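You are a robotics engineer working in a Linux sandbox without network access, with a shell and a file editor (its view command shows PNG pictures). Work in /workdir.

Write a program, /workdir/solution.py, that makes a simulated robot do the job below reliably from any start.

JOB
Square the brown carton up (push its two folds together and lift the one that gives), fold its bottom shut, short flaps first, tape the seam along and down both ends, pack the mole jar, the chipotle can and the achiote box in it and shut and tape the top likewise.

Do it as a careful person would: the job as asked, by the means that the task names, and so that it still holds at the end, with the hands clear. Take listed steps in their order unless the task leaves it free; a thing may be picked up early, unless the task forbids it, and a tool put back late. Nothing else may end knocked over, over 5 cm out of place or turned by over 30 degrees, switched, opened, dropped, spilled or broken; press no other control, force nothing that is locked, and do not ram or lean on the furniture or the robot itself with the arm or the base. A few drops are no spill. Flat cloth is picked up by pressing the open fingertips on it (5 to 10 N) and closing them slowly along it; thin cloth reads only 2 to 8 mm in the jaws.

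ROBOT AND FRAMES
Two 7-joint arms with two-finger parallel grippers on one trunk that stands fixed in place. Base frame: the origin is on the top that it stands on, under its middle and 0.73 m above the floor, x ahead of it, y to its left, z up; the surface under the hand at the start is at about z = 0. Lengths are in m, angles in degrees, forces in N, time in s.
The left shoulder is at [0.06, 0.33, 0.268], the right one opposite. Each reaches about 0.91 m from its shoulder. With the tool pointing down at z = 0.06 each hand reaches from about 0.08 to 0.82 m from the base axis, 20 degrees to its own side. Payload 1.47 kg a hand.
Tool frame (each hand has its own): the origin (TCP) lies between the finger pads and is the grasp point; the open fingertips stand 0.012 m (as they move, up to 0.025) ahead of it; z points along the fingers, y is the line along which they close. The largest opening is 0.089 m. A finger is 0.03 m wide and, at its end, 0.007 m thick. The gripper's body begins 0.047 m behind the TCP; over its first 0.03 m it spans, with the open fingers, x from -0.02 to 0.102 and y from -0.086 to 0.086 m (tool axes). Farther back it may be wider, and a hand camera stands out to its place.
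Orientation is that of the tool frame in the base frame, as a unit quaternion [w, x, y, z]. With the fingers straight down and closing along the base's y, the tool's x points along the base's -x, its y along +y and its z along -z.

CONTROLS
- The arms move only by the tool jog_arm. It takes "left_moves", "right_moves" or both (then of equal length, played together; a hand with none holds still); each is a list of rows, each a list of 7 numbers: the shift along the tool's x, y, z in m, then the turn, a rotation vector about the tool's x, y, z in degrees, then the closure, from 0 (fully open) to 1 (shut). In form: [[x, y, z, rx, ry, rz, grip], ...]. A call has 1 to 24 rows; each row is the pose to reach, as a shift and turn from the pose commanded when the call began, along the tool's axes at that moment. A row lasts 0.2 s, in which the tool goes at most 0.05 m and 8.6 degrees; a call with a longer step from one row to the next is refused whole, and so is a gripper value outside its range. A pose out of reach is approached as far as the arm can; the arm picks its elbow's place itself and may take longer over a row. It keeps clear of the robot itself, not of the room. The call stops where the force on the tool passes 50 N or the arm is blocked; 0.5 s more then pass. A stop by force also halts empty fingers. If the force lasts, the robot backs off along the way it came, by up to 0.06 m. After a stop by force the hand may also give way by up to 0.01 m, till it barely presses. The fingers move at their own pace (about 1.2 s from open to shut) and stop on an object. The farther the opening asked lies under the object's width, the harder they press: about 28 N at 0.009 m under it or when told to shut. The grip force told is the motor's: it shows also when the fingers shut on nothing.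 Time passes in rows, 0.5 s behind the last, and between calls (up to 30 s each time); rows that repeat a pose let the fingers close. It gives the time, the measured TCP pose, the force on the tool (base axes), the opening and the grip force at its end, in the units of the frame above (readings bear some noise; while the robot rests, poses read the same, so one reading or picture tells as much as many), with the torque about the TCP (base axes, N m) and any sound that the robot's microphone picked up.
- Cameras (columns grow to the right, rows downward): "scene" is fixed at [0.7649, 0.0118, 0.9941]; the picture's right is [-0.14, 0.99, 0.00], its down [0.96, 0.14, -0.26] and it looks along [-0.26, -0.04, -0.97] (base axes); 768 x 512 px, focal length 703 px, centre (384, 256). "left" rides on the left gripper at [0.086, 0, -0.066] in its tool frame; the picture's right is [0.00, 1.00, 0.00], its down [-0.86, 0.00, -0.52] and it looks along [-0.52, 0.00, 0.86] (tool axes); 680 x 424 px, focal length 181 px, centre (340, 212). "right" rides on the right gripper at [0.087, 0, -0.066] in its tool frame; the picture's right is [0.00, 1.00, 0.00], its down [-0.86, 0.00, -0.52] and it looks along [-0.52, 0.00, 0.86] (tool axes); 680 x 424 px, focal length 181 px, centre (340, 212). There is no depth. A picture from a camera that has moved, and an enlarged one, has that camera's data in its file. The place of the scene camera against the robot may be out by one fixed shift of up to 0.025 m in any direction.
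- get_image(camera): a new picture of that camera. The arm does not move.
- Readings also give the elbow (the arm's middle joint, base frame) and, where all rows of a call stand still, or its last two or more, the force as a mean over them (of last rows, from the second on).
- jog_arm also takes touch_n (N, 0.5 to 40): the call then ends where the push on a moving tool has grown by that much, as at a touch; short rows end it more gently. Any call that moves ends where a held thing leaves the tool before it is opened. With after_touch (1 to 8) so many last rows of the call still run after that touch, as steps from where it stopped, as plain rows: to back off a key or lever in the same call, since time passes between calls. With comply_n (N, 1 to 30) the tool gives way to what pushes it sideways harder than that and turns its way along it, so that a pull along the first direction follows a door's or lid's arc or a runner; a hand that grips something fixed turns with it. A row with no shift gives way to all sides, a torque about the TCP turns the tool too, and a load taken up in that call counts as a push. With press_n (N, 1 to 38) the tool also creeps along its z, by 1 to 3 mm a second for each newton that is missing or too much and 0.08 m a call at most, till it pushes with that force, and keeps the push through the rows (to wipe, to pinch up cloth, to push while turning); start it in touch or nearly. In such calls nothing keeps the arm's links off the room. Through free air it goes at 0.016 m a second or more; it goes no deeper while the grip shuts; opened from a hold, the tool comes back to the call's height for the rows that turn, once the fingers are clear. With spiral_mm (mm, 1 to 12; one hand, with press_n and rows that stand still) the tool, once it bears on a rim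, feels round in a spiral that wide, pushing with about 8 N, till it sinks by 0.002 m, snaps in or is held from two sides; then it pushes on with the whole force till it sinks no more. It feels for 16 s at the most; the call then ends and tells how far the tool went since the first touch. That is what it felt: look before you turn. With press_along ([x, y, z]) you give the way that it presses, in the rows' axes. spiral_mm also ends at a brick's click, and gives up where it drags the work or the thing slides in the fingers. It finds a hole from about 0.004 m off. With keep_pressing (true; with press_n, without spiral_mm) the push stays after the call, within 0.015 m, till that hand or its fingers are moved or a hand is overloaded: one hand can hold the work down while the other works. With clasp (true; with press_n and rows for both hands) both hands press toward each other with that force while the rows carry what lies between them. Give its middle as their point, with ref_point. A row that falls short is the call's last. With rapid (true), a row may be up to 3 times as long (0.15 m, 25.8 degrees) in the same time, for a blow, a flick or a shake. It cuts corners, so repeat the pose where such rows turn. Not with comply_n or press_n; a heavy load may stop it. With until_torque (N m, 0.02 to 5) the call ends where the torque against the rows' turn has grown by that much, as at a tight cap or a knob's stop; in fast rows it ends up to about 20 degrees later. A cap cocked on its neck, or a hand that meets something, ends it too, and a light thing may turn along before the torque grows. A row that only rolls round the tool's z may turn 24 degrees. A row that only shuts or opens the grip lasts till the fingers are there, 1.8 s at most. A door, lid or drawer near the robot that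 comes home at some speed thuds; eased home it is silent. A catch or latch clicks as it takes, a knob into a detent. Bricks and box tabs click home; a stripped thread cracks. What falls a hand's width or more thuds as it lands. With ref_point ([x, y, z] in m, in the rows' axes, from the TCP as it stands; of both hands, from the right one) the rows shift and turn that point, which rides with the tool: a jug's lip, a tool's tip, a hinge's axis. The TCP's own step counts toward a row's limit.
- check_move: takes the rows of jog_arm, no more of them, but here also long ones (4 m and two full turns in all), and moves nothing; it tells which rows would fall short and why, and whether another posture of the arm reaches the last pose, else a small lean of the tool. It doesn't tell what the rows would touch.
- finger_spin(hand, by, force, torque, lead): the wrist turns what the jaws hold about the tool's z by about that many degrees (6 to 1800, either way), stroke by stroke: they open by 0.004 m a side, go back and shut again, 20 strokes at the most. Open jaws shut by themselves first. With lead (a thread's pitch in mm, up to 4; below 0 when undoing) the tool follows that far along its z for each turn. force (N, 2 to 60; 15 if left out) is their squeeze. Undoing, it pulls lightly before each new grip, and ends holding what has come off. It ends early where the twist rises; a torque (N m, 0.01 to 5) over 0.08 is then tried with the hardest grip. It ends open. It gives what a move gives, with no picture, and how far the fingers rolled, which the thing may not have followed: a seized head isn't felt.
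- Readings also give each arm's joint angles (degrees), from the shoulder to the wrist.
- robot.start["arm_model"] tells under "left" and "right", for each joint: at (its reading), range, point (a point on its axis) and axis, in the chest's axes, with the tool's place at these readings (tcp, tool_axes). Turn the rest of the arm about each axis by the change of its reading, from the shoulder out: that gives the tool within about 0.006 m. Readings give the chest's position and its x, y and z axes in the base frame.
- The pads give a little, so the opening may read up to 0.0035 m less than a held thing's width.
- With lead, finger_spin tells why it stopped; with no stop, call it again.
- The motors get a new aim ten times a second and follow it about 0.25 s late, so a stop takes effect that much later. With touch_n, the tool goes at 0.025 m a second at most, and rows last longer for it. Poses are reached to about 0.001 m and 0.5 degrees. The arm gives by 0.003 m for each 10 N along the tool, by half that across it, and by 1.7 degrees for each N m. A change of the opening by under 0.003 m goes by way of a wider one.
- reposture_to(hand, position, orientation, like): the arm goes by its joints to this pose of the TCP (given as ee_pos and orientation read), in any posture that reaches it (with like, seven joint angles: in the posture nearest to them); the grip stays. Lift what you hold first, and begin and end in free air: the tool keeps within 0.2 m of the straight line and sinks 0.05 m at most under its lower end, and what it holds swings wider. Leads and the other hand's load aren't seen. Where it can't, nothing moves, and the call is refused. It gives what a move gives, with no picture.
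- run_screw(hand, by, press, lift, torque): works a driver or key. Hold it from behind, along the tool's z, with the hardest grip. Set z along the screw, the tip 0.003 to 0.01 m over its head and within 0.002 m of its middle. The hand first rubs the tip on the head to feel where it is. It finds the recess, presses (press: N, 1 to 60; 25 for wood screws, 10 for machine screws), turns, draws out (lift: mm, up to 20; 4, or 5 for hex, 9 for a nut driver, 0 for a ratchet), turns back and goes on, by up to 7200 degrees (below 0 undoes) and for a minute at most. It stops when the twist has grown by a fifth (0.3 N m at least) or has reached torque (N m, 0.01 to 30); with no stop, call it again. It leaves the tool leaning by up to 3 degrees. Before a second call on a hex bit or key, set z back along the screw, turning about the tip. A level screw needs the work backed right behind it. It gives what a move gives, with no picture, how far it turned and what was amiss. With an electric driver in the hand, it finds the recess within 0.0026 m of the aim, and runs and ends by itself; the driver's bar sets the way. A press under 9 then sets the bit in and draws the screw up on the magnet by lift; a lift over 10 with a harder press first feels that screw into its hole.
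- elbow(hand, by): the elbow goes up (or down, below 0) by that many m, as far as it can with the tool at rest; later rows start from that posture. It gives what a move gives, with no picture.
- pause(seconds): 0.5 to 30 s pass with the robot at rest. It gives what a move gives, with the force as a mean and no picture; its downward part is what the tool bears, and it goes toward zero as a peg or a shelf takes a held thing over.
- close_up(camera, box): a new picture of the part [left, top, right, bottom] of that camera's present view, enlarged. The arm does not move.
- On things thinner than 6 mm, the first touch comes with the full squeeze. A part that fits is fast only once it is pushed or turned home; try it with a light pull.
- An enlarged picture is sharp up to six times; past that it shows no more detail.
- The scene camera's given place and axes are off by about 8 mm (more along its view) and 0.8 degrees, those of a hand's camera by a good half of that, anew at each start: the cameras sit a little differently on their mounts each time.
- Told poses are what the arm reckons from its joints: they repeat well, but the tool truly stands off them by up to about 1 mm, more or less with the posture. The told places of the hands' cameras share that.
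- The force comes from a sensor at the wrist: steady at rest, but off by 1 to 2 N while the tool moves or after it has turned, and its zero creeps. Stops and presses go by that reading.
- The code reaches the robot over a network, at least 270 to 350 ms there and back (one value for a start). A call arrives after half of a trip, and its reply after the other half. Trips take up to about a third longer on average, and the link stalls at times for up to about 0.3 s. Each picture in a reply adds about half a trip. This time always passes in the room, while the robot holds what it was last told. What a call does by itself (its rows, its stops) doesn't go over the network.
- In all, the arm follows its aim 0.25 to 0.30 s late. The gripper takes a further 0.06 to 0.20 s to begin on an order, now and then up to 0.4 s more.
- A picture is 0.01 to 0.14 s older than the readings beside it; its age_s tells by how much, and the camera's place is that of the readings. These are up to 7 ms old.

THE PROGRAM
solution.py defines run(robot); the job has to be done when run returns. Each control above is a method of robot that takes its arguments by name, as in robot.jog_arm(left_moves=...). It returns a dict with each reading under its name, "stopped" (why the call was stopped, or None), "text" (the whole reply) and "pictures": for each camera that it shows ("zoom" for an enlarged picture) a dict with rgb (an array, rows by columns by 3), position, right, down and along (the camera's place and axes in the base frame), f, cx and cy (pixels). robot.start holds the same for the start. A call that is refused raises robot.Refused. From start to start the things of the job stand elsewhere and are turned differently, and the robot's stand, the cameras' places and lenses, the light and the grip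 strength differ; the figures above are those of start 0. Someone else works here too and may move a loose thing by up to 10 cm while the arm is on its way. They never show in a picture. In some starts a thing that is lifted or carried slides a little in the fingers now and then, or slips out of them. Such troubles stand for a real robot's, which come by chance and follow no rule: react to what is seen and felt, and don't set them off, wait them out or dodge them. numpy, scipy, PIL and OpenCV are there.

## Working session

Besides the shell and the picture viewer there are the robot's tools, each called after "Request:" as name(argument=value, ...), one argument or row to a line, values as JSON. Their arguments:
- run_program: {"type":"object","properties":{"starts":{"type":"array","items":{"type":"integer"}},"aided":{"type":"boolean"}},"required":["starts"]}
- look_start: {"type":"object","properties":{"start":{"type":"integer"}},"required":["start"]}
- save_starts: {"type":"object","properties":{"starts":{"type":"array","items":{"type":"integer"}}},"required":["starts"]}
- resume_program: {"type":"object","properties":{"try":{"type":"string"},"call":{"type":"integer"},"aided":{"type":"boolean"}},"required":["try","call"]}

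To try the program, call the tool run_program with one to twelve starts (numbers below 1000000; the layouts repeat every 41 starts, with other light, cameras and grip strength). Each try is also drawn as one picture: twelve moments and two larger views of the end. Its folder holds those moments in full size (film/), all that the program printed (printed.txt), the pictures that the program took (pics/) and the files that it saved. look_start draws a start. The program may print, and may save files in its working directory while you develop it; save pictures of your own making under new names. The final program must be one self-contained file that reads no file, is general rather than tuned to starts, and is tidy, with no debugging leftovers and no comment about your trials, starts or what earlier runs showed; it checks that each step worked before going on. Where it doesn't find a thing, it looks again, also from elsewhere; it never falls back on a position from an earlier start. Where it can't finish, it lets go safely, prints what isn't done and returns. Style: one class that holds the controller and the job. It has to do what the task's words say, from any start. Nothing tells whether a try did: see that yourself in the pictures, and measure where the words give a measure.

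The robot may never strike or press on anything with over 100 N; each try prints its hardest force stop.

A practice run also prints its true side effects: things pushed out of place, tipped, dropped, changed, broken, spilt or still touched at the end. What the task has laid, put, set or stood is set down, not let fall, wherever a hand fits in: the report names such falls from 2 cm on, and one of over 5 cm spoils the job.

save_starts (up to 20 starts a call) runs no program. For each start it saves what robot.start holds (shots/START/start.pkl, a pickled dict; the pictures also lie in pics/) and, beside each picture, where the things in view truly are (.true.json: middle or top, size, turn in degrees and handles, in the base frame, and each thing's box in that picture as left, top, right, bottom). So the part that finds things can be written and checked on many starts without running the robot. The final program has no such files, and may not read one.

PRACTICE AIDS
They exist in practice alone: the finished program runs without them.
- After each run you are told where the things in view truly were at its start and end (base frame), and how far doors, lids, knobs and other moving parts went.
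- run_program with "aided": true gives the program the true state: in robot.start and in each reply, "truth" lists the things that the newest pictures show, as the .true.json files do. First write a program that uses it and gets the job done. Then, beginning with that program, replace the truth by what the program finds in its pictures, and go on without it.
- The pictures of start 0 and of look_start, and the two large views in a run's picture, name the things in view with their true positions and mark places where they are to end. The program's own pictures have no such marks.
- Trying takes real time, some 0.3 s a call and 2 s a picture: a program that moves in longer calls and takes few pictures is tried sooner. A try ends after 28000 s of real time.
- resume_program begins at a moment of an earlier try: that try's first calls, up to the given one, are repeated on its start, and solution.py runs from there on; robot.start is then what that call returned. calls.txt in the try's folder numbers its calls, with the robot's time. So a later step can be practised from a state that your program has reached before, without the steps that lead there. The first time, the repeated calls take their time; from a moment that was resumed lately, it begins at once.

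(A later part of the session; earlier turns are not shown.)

View /tmp/m.png

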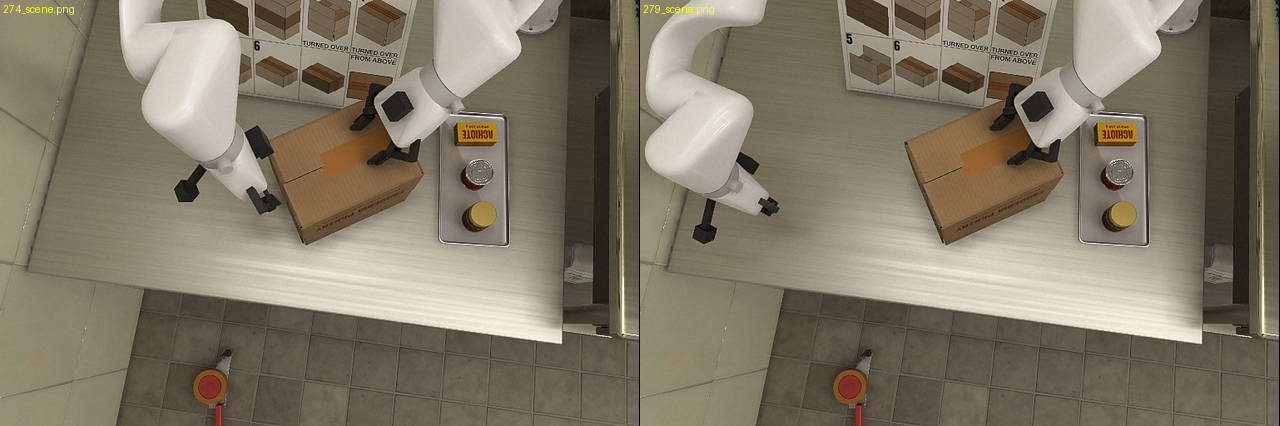

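```bash
cd /workdir && wc -l src/* && cat src/a_geom.py src/c_motion.py
```

```text
  206 src/a_geom.py
  259 src/b_sight.py
  318 src/c_motion.py
  193 src/d_find.py
  470 src/e_job.py
  153 src/f_pack.py
 1599 total
import re
from functools import partial
from itertools import product
from types import SimpleNamespace

import cv2
import numpy as np
from scipy import ndimage, optimize
from scipy.spatial.transform import Rotation

HANDS = ("left", "right")
OTHER = {"left": "right", "right": "left"}
SIDE = {"left": 1, "right": -1}
X, Y, UP = np.eye(3)


class Trouble(Exception):
    """A step has not worked."""


# ---------------------------------------------------------------- geometry

def vec(*values):
    return np.array(values, float)


def norm(v):
    return np.linalg.norm(v, axis=-1)


def unit(v):
    v = np.asarray(v, float)
    return v / norm(v)[..., None]


def sin(degrees):
    return np.sin(np.radians(degrees))


def cos(degrees):
    return np.cos(np.radians(degrees))


def wrap(degrees, period=360):
    return (degrees + period / 2) % period - period / 2


def heading(v):
    return np.degrees(np.arctan2(v[1], v[0]))


def rot(axis, degrees):
    return Rotation.from_rotvec(unit(axis) * degrees, degrees=True).as_matrix()


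def rotvec(R):
    return Rotation.from_matrix(R).as_rotvec(degrees=True)


def frame(z, x):
    """Axes with this z and with x as near to the given one as can be."""
    z, x = unit(z), np.asarray(x, float)
    x = unit(x - z * (x @ z))
    return np.column_stack([x, np.cross(z, x), z])


def steps_between(a, b, step, turn):
    return max(1, int(np.ceil(max(norm(b[0] - a[0]) / step, norm(rotvec(a[1].T @ b[1])) / turn) - 1e-6)))


def between(a, b, n):
    """n poses (place, axes, grip) that lead evenly from a to b."""
    turn = rotvec(a[1].T @ b[1])
    return [(a[0] + (b[0] - a[0]) * i / n,
             a[1] @ Rotation.from_rotvec(turn * i / n, degrees=True).as_matrix(), b[2]) for i in range(1, n + 1)]


def densify(path, step=0.04, turn=12):
    return [path[0]] + [w for a, b in zip(path, path[1:]) for w in between(a, b, steps_between(a, b, step, turn))]


def block(centre, R, size):
    """An obstacle: a box with these axes."""
    return np.asarray(centre, float), R, np.asarray(size, float) / 2


def gap_to_blocks(centres, radii, blocks):
    """Least distance between balls (..., n, 3) and boxes."""
    gap = np.full(centres.shape[:-2], 1.0)
    for middle, R, half in blocks:
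        d = np.abs((centres - middle) @ R) - half
        gap = np.minimum(gap, (norm(np.maximum(d, 0)) + np.minimum(d.max(-1), 0) - radii).min(-1))
    return gap


def gap_to_balls(centres, radii, others, other_radii):
    square = ((centres ** 2).sum(-1)[..., :, None] + (others ** 2).sum(-1)[..., None, :]
              - 2 * centres @ np.swapaxes(others, -1, -2))
    return (np.sqrt(np.maximum(square, 0)) - radii[:, None] - other_radii).min((-1, -2))


# -------------------------------------------------------------- kinematics

OPENING = 0.0888
TIP = 0.025  # the shut fingertips stand this far ahead of the TCP
AWKWARD = vec(5, 0, 8, 0, 3, 0, 1) * 1e-4  # what each degree of a joint takes off a posture's mark

# Balls that cover the left arm: link, place from the shoulder with all joints at zero, radius.
# The right arm is its mirror image.
ARM_BALLS = np.array([
    (0, 0, 0, 0, .055), (1, 0, -.088, 0, .058), (1, 0, -.085, .07, .05), (1, 0, -.06, .13, .05),
    (1, 0, 0, .17, .05), (2, .02, 0, .24, .05), (2, .0525, 0, .293, .048), (3, .0525, .075, .293, .048),
    (3, .015, .07, .34, .045), (3, -.025, .045, .39, .045), (3, -.025, 0, .43, .043), (4, -.025, 0, .5, .043),
    (4, -.025, .06, .555, .036), (4, -.025, .06, .635, .042), (5, -.025, 0, .635, .043),
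    (5, -.065, 0, .635, .043), (5, -.105, 0, .63, .048), (5, -.101, 0, .69, .044)])


def fingertip(grip):
    """How far a pad stands beside the TCP, and its tip ahead of it."""
    return OPENING / 2 * (1 - grip), TIP - 0.013 * (1 - grip) ** 2.4


def hand_balls(grip):
    """Balls (x, y, z, radius in the tool frame) that cover a gripper and its camera."""
    half, tip = fingertip(grip)
    balls = [(0, 0, -.155, .044), (-.044, 0, -.088, .019), (-.044, 0, -.11, .019),
             (.092, 0, -.076, .024), (.06, 0, -.105, .012)]
    for s in (-1, 1):
        balls += [(0, s * .028, -.068, .026), (0, s * .024, -.095, .03), (0, s * .014, -.125, .037),
                  (0, s * (half + .004), tip - .032, .015), (0, s * (half + .008), tip - .052, .015),
                  (0, s * (.036 + .77 * half), -.052 - .3 * half, .017)]
        balls += [(x, s * (half + .003), tip - .007, .007) for x in (-.008, .008)]
    return np.array(balls)


def poke(point, out, lean, grip=1.0, turn=np.eye(3), edge=0.0):
    """The tool pose with the fingertips at a point, leaning out to the side that its camera is on.

    With edge, the point lies that far from the middle of the tips toward the camera."""
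    R = turn @ frame(-UP * cos(lean) - out * sin(lean), out)
    return point - R @ vec(edge, 0, fingertip(grip)[1]), R, grip


def moved(pose, by, grip=None):
    return pose[0] + by, pose[1], pose[2] if grip is None else grip


class Arm:
    """Kinematics of one arm, for many postures (n, 7) at once."""

    def __init__(self, model, chest):
        self.at, self.range = np.array(model["at"]), np.array(model["range"]).T
        self.points, self.axes = np.array(model["point"]) + chest, unit(model["axis"])
        self.tcp = np.array(model["tcp"]) + chest
        self.tool = Rotation.from_matrix(np.array(model["tool_axes"]).T).as_matrix()
        self.skew = np.cross(np.eye(3)[None], self.axes[:, None])
        self.link, self.radii = ARM_BALLS[:, 0].astype(int), ARM_BALLS[:, 4]
        R, t = self.links(np.zeros((1, 7)))
        places = self.points[0] + ARM_BALLS[:, 1:4] * (1, np.sign(self.points[0, 1]), 1)
        self.local = np.einsum("sji,sj->si", R[0, self.link], places - t[0, self.link])

    def links(self, q):
        angle = (q - self.at)[..., None, None]
        R = np.eye(3) + sin(angle) * self.skew + (1 - cos(angle)) * (self.skew @ self.skew)
        t = self.points - np.einsum("nkij,kj->nki", R, self.points)
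        for k in range(1, 7):
            t[:, k] = t[:, k - 1] + np.einsum("nij,nj->ni", R[:, k - 1], t[:, k])
            R[:, k] = R[:, k - 1] @ R[:, k]
        return R, t

    def pose(self, q):
        R, t = self.links(q)
        return R[:, 6] @ self.tcp + t[:, 6], R[:, 6] @ self.tool

    def balls(self, q):
        R, t = self.links(q)
        return np.einsum("nsij,sj->nsi", R[:, self.link], self.local) + t[:, self.link]

    def solve(self, q, place, axes, rounds):
        """Moves the postures to a tool pose by the least joint motion; also gives what is left of the error."""
< truncated lines 229-302 >
...S[name] - 0.008:
                    del self.held[hand]
                    self.note(name, self.pose[name])
                    raise Trouble(f"the {name} has slipped from the fingers")

    # -------------------------------------------------------------- moving

    def move(self, steps, step=0.04, turn=7.5, **options):
        """Plays steps {hand: (place, axes, grip)} one after the other. Tells whether they ran to their end."""
        rows, last = [], dict(self.aim)
        for goals in steps:
            n = max(steps_between(last[h], goal, step, turn) for h, goal in goals.items())
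            rows += [dict(zip(goals, row)) for row in zip(*(between(last[h], goal, n) for h, goal in goals.items()))]
            last.update(goals)
        while rows:
            batch, before = rows[:int(np.ceil(len(rows) / np.ceil(len(rows) / 22)))], dict(self.aim)
            moves = {}
            for h in batch[0]:
                self.guard(h, [row[h] for row in batch])
                p0, R0, _ = self.aim[h]
                moves[h + "_moves"] = [np.r_[R0.T @ (p - p0), rotvec(R0.T @ R), g].tolist() for p, R, g in (r[h] for r in batch)]
            self.call("jog_arm", **moves, **options)
            self.aim.update(batch[-1])
            stopped = self.reply["stopped"]
            if stopped:
                if "as much as" not in stopped: print("halt", stopped[8:100])  # DEV
                self.settle(before, batch[0])
            self.check_held()
            if stopped:
                row = min(int(re.search(r"row (\d+)", stopped + "row 99")[1]), len(batch))
                return PARTED in stopped and self.move(rows[row - 1:], step, turn, **options)
            rows = rows[len(batch):]
            for h, (place, axes, grip) in batch[-1].items():
                (p, R), give = self.measured(h), norm(self.force(h))
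                if norm(place - p) > 0.006 + 0.0012 * give or norm(rotvec(axes.T @ R)) > 3 + 0.4 * give:
                    print("astray", h, place - p, self.joints(h), self.reply["text"].split("time:")[0])  # DEV
                    self.aim[h], stopped = (p, R, grip), True
            if stopped:
                return False
        return True

    def call(self, control, **arguments):
        self.reply = getattr(self.robot, control)(**arguments)
        self.sounds += (self.reply.get("heard") or "").replace(",", " ").split()

    def settle(self, before, moving):
        """After a stop both hands stay where they are; the left one takes up its push on the carton again."""
        self.aim = {h: (*self.measured(h), self.aim[h][2]) for h in HANDS}
        if self.holding_down and "left" not in moving:
            self.move([{"left": before["left"]}])

    def go(self, hand, *poses, **options):
        return self.move([{hand: pose} for pose in poses], **options)

    def shift(self, hand, by, **options):
        return self.go(hand, moved(self.aim[hand], by), **options)

    def grip(self, hand, closure):
        return self.go(hand, moved(self.aim[hand], 0, closure))

    def press(self, hand, way, newtons, rest, give, most):
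        """Edges along a way till the push, over the force at rest, is as asked. give: metres for each newton."""
        gone = 0.0
        for _ in range(12):
            missing = newtons + (self.force(hand) - rest) @ way
            if abs(missing) < 0.3 + 0.08 * newtons:
                return True
            by = float(np.clip(missing * give, -0.008, min(0.008, most - gone)))
            gone += by
            if abs(by) < 1e-4 or not self.shift(hand, by * way, step=0.004):
                break
        return abs(missing) < 0.4 * newtons

    # ------------------------------------------------------------ planning

    def blocks(self, but=()):
        return [b for name, blocks in self.things.items() if name not in but for b in blocks]

    def body(self, hand, q, grip):
        """Centres and radii of the balls round an arm, its hand and its load."""
        arm, tool = self.arm[hand], self.tool_balls(hand, grip)
        p, R = arm.pose(q)
        return (np.concatenate([arm.balls(q), p[:, None] + tool[:, :3] @ np.swapaxes(R, 1, 2)], 1),
                np.r_[arm.radii, tool[:, 3]])

    def standing(self, hand):
        centres, radii = self.body(hand, self.joints(hand)[None], self.aim[hand][2])
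        return centres[0], radii

    def hand_gap(self, hand, path, but=(), avoid=None):
        """How near a hand and its load come to the things, and to the balls to avoid, along a path."""
        path = densify(path)
        tools = [self.tool_balls(hand, grip) for _, _, grip in path]
        centres = np.array([p + tool[:, :3] @ R.T for (p, R, _), tool in zip(path, tools)])
        gap = gap_to_blocks(centres, tools[0][:, 3], self.blocks(but)).min()
        return gap if avoid is None else min(gap, gap_to_balls(centres, tools[0][:, 3], *avoid).min() - 0.01)

    def follow(self, hand, q, path, avoid=None):
        """Tracks a path from each posture. Gives their marks (above 0: it can be done) and their tracks."""
        arm, tracks, worst, haste = self.arm[hand], [], np.zeros(len(q)), np.zeros(len(q))
        for p, R, _ in densify(path):
            new, error = arm.solve(q, p, R, 3)
            worst, haste = np.maximum(worst, error / 0.004), np.maximum(haste, np.abs(new - q).max(1))
            tracks.append(new)
            q = new
        tracks = np.stack(tracks, 1)
        balls = arm.balls(tracks.reshape(-1, 7))
        gap = gap_to_blocks(balls, arm.radii, self.blocks())
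        if avoid is not None:
            gap = np.minimum(gap, gap_to_balls(balls, arm.radii, *avoid) - 0.01)
        gap, slack = gap.reshape(len(q), -1).min(1), arm.slack(tracks).min(1)
        mark = np.minimum.reduce([(gap - 0.005) / 0.05, (slack - 3) / 25, (45 - haste) / 28]).clip(None, 1)
        return np.where(worst > 1, np.minimum(mark, 0) - np.log(np.maximum(worst, 1)), mark), tracks

    def explain(self, hand, track):  # DEV
        if track is None: return print(hand, "no posture")  # DEV
        arm = self.arm[hand]; G = {n: gap_to_blocks(arm.balls(track)[:, :, None], arm.radii[:, None], b).min(0) for n, b in self.things.items()}  # DEV
        n = min(G, key=lambda n: G[n].min())  # DEV
        print(hand, n, "gap %.3f ball %d slack %.0f haste %.0f" % (G[n].min(), G[n].argmin(), arm.slack(track).min(), np.abs(np.diff(track, axis=0)).max(initial=0)), track[arm.slack(track).argmin()].round())  # DEV
    def guard(self, hand, rows):
        """Refuses rows that would run the arm into something."""
        arm = self.arm[hand]
        track = self.follow(hand, self.joints(hand)[None], [self.aim[hand]] + rows[::-3][::-1])[1][0]
        gaps = gap_to_blocks(arm.balls(track), arm.radii, self.blocks())
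        if gaps.min() < min(0, gaps[0] - 0.005):
            self.explain(hand, track)  # DEV
            raise Trouble(f"the {hand} arm would hit something")

    def plan(self, hand, path, avoid=None, tries=160):
        """The best posture to begin a path in: its mark and its track."""
        now = self.joints(hand)
        q = self.arm[hand].postures(path[0][0], path[0][1], now, self.rng, tries)
        if not len(q):
            return -9.0, None
        marks, tracks = self.follow(hand, q, path, avoid)
        elbow = self.arm[hand].balls(q)[:, 6, 2]
        best = np.argmax(np.minimum(marks, 0.3 + 0.25 * marks) - 0.0004 * norm(q - now) + 0.6 * elbow - np.abs(q) @ AWKWARD)
        return marks[best], tracks[best]

    def route(self, hand, goal, margin=0.03):
        """Postures by which an arm gets to a goal through free air, with this margin or, failing that, a smaller one."""
        arm, grip, start = self.arm[hand], self.aim[hand][2], self.joints(hand)
        blocks, other, own = self.blocks(), self.standing(OTHER[hand]), len(ARM_BALLS)

        def gaps(q):
            centres, radii = self.body(hand, q, grip)
            foot = [block(arm.points[0] - 0.15 * UP, np.eye(3), (0.11, 0.11, 0.3))]
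            return np.minimum.reduce([gap_to_blocks(centres, radii, blocks), gap_to_balls(centres, radii, *other) - 0.01,
                                      gap_to_blocks(centres[:, own - 4:], radii[own - 4:], foot),
                                      gap_to_balls(centres[:, own - 3:], radii[own - 3:], centres[:, :7], radii[:7]),
                                      gap_to_balls(centres[:, own + 1:], radii[own + 1:], centres[:, 7:12], radii[7:12]) + 0.01])

        ends = gaps(np.array([start, goal])) - 0.003

        def free(a, b):
            q = np.linspace(a, b, int(np.abs(b - a).max() / 3) + 2)
            need = np.minimum(margin, np.minimum(ends[0] + 0.0005 * norm(q - start), ends[1] + 0.0005 * norm(q - goal)))
            return (gaps(q) >= need).all()

        def chain(tree, k):
            return [] if k < 0 else chain(tree, tree[k][1]) + [tree[k][0]]

        if free(start, goal):
            return [goal]
        trees = [(start, -1)], [(goal, -1)]
        for tree in trees:  # straight up is the likeliest way out
            p, R = arm.pose(tree[0][0][None])
            for rise in (0.06, 0.13, 0.22):
                q = arm.solve(tree[-1][0][None], p[0] + rise * UP, R[0], 8)[0][0]
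                if free(tree[-1][0], q):
                    tree.append((q, len(tree) - 1))
        pairs = [(i, j) for i in range(len(trees[0])) for j in range(len(trees[1]))]
        for attempt in range(int(4.5 / margin)):
            for i, j in pairs:
                if free(trees[0][i][0], trees[1][j][0]):
                    way, short = chain(trees[0], i) + chain(trees[1], j)[::-1], []
                    while len(way) > 1:
                        way = way[next(k for k in range(len(way) - 1, 0, -1) if k == 1 or free(way[0], way[k])):]
                        short.append(way[0])
                    return short
            side, pairs = attempt % 2, []
            target = start + (goal - start) * self.rng.random() + self.rng.normal(0, 20 + attempt / 25, 7)
            target = np.clip(target, arm.range[0] + 8, arm.range[1] - 8)
            k = int(np.argmin([norm(q - target) for q, _ in trees[side]]))
            origin = trees[side][k][0]
            q = origin + (target - origin) * min(1, self.rng.uniform(20, 90) / norm(target - origin))
            if q[3] > 35 and free(origin, q):
                trees[side].append((q, k))
                mate = int(np.argmin([norm(w - q) for w, _ in trees[1 - side]]))
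                pairs = [(mate, len(trees[1]) - 1) if side else (len(trees[0]) - 1, mate)]
        if margin > 0.005:
            return self.route(hand, goal, margin / 2)
        print("route", start.round(), goal.round(), ends, len(trees[0]), len(trees[1]))  # DEV
        raise Trouble(f"there is no free way for the {hand} arm")

    def swing(self, hand, q, depth=0):
        """Goes to a posture along the straight line between the joint angles."""
        way = np.linspace(self.joints(hand), q, 15)
        p, R = self.arm[hand].pose(way)
        bulge = norm(p - np.linspace(p[0], p[-1], 15)).max()
        if depth >= 3 or (bulge < 0.12 and p[:, 2].min() > min(p[0, 2], p[-1, 2]) - 0.03):
            try:
                before = dict(self.aim)
                self.call("reposture_to", hand=hand, position=p[-1].tolist(), like=q.tolist(),
                          orientation=np.roll(Rotation.from_matrix(R[-1]).as_quat(), 1).tolist())
                self.aim[hand], stopped = (*self.measured(hand), self.aim[hand][2]), self.reply["stopped"]
                if np.abs(q - self.joints(hand)).max() > 8 or stopped: print("swing", hand, q.round(), self.joints(hand), stopped)  # DEV
                if stopped:
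                    self.settle(before, [hand])
                self.check_held()
                if not stopped:
                    return
                if PARTED not in stopped or depth > 4:
                    raise Trouble(f"the {hand} arm was stopped on its way")
            except self.robot.Refused as refusal:
                print("refused", hand, depth, q.round(), refusal)  # DEV
                if depth >= 3:
                    if not self.go(hand, *[(a, b, self.aim[hand][2]) for a, b in zip(p[2::3], R[2::3])]):
                        raise Trouble(f"the {hand} arm cannot get on")
                    return
        self.swing(hand, (self.joints(hand) + q) / 2, depth + 1)
        self.swing(hand, q, depth + 1)

    def glide(self, hand, path):
        """Takes a load to the start of a path along straight lines. Tells whether the arm can go that way."""
        now, goal, other = self.aim[hand], path[0], self.standing(OTHER[hand])
        high = [moved(w, (max(now[0][2], goal[0][2]) - w[0][2]) * UP) for w in (now, *between(now, goal, 2))]
        for lead in ([now, goal], [now, high[1], goal], [now, *high, goal]):
            if self.hand_gap(hand, lead, avoid=other) > 0.008 and self.follow(hand, self.joints(hand)[None], lead + path, other)[0][0] > 0.25:
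                return self.go(hand, *lead[1:], step=0.025, turn=6)
        print("no glide", hand)  # DEV
        return False

    def reach(self, steps):
        """Brings the hands to the first of the steps, in postures that suit all of them."""
        goals = {}
        for hand in steps[0]:
            if hand in self.held and self.glide(hand, [step[hand] for step in steps]):
                return
            avoid = None if OTHER[hand] in steps[0] else self.standing(OTHER[hand])
            mark, track = self.plan(hand, [step[hand] for step in steps], avoid)
            if mark < 0.4: print("reach", round(mark, 2), end=" "); self.explain(hand, track)  # DEV
            if mark < -0.1:
                raise Trouble(f"the {hand} arm has no room to work")
            goals[hand] = track[0]

        def room(hand):
            return gap_to_balls(*self.body(hand, goals[hand][None], 0), *self.standing(OTHER[hand]))[0]

        for hand in sorted(goals, key=room, reverse=True):
            for q in self.route(hand, goals[hand]):
                self.swing(hand, q)
        self.move(steps[:1])

    def choose(self, way, options, but=("carton", "table"), best=-np.inf, first=None):
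        """The first option whose way leaves hands and arms enough room, or else the one that leaves most, and its mark.

        With first, the hands' room counts in only so many steps."""
        choice = None
        for option in options:
            steps = way(option)
            paths = {hand: [step[hand] for step in steps] for hand in steps[0]}
            mark = min(self.hand_gap(hand, path[:first], but) for hand, path in paths.items()) / 0.02
            for hand, path in paths.items():
                if mark > best:
                    mark = min(mark, self.plan(hand, path, tries=40)[0])
            if mark > best:
                best, choice = mark, option
            if best > ROOMY:
                break
        return choice, best
```

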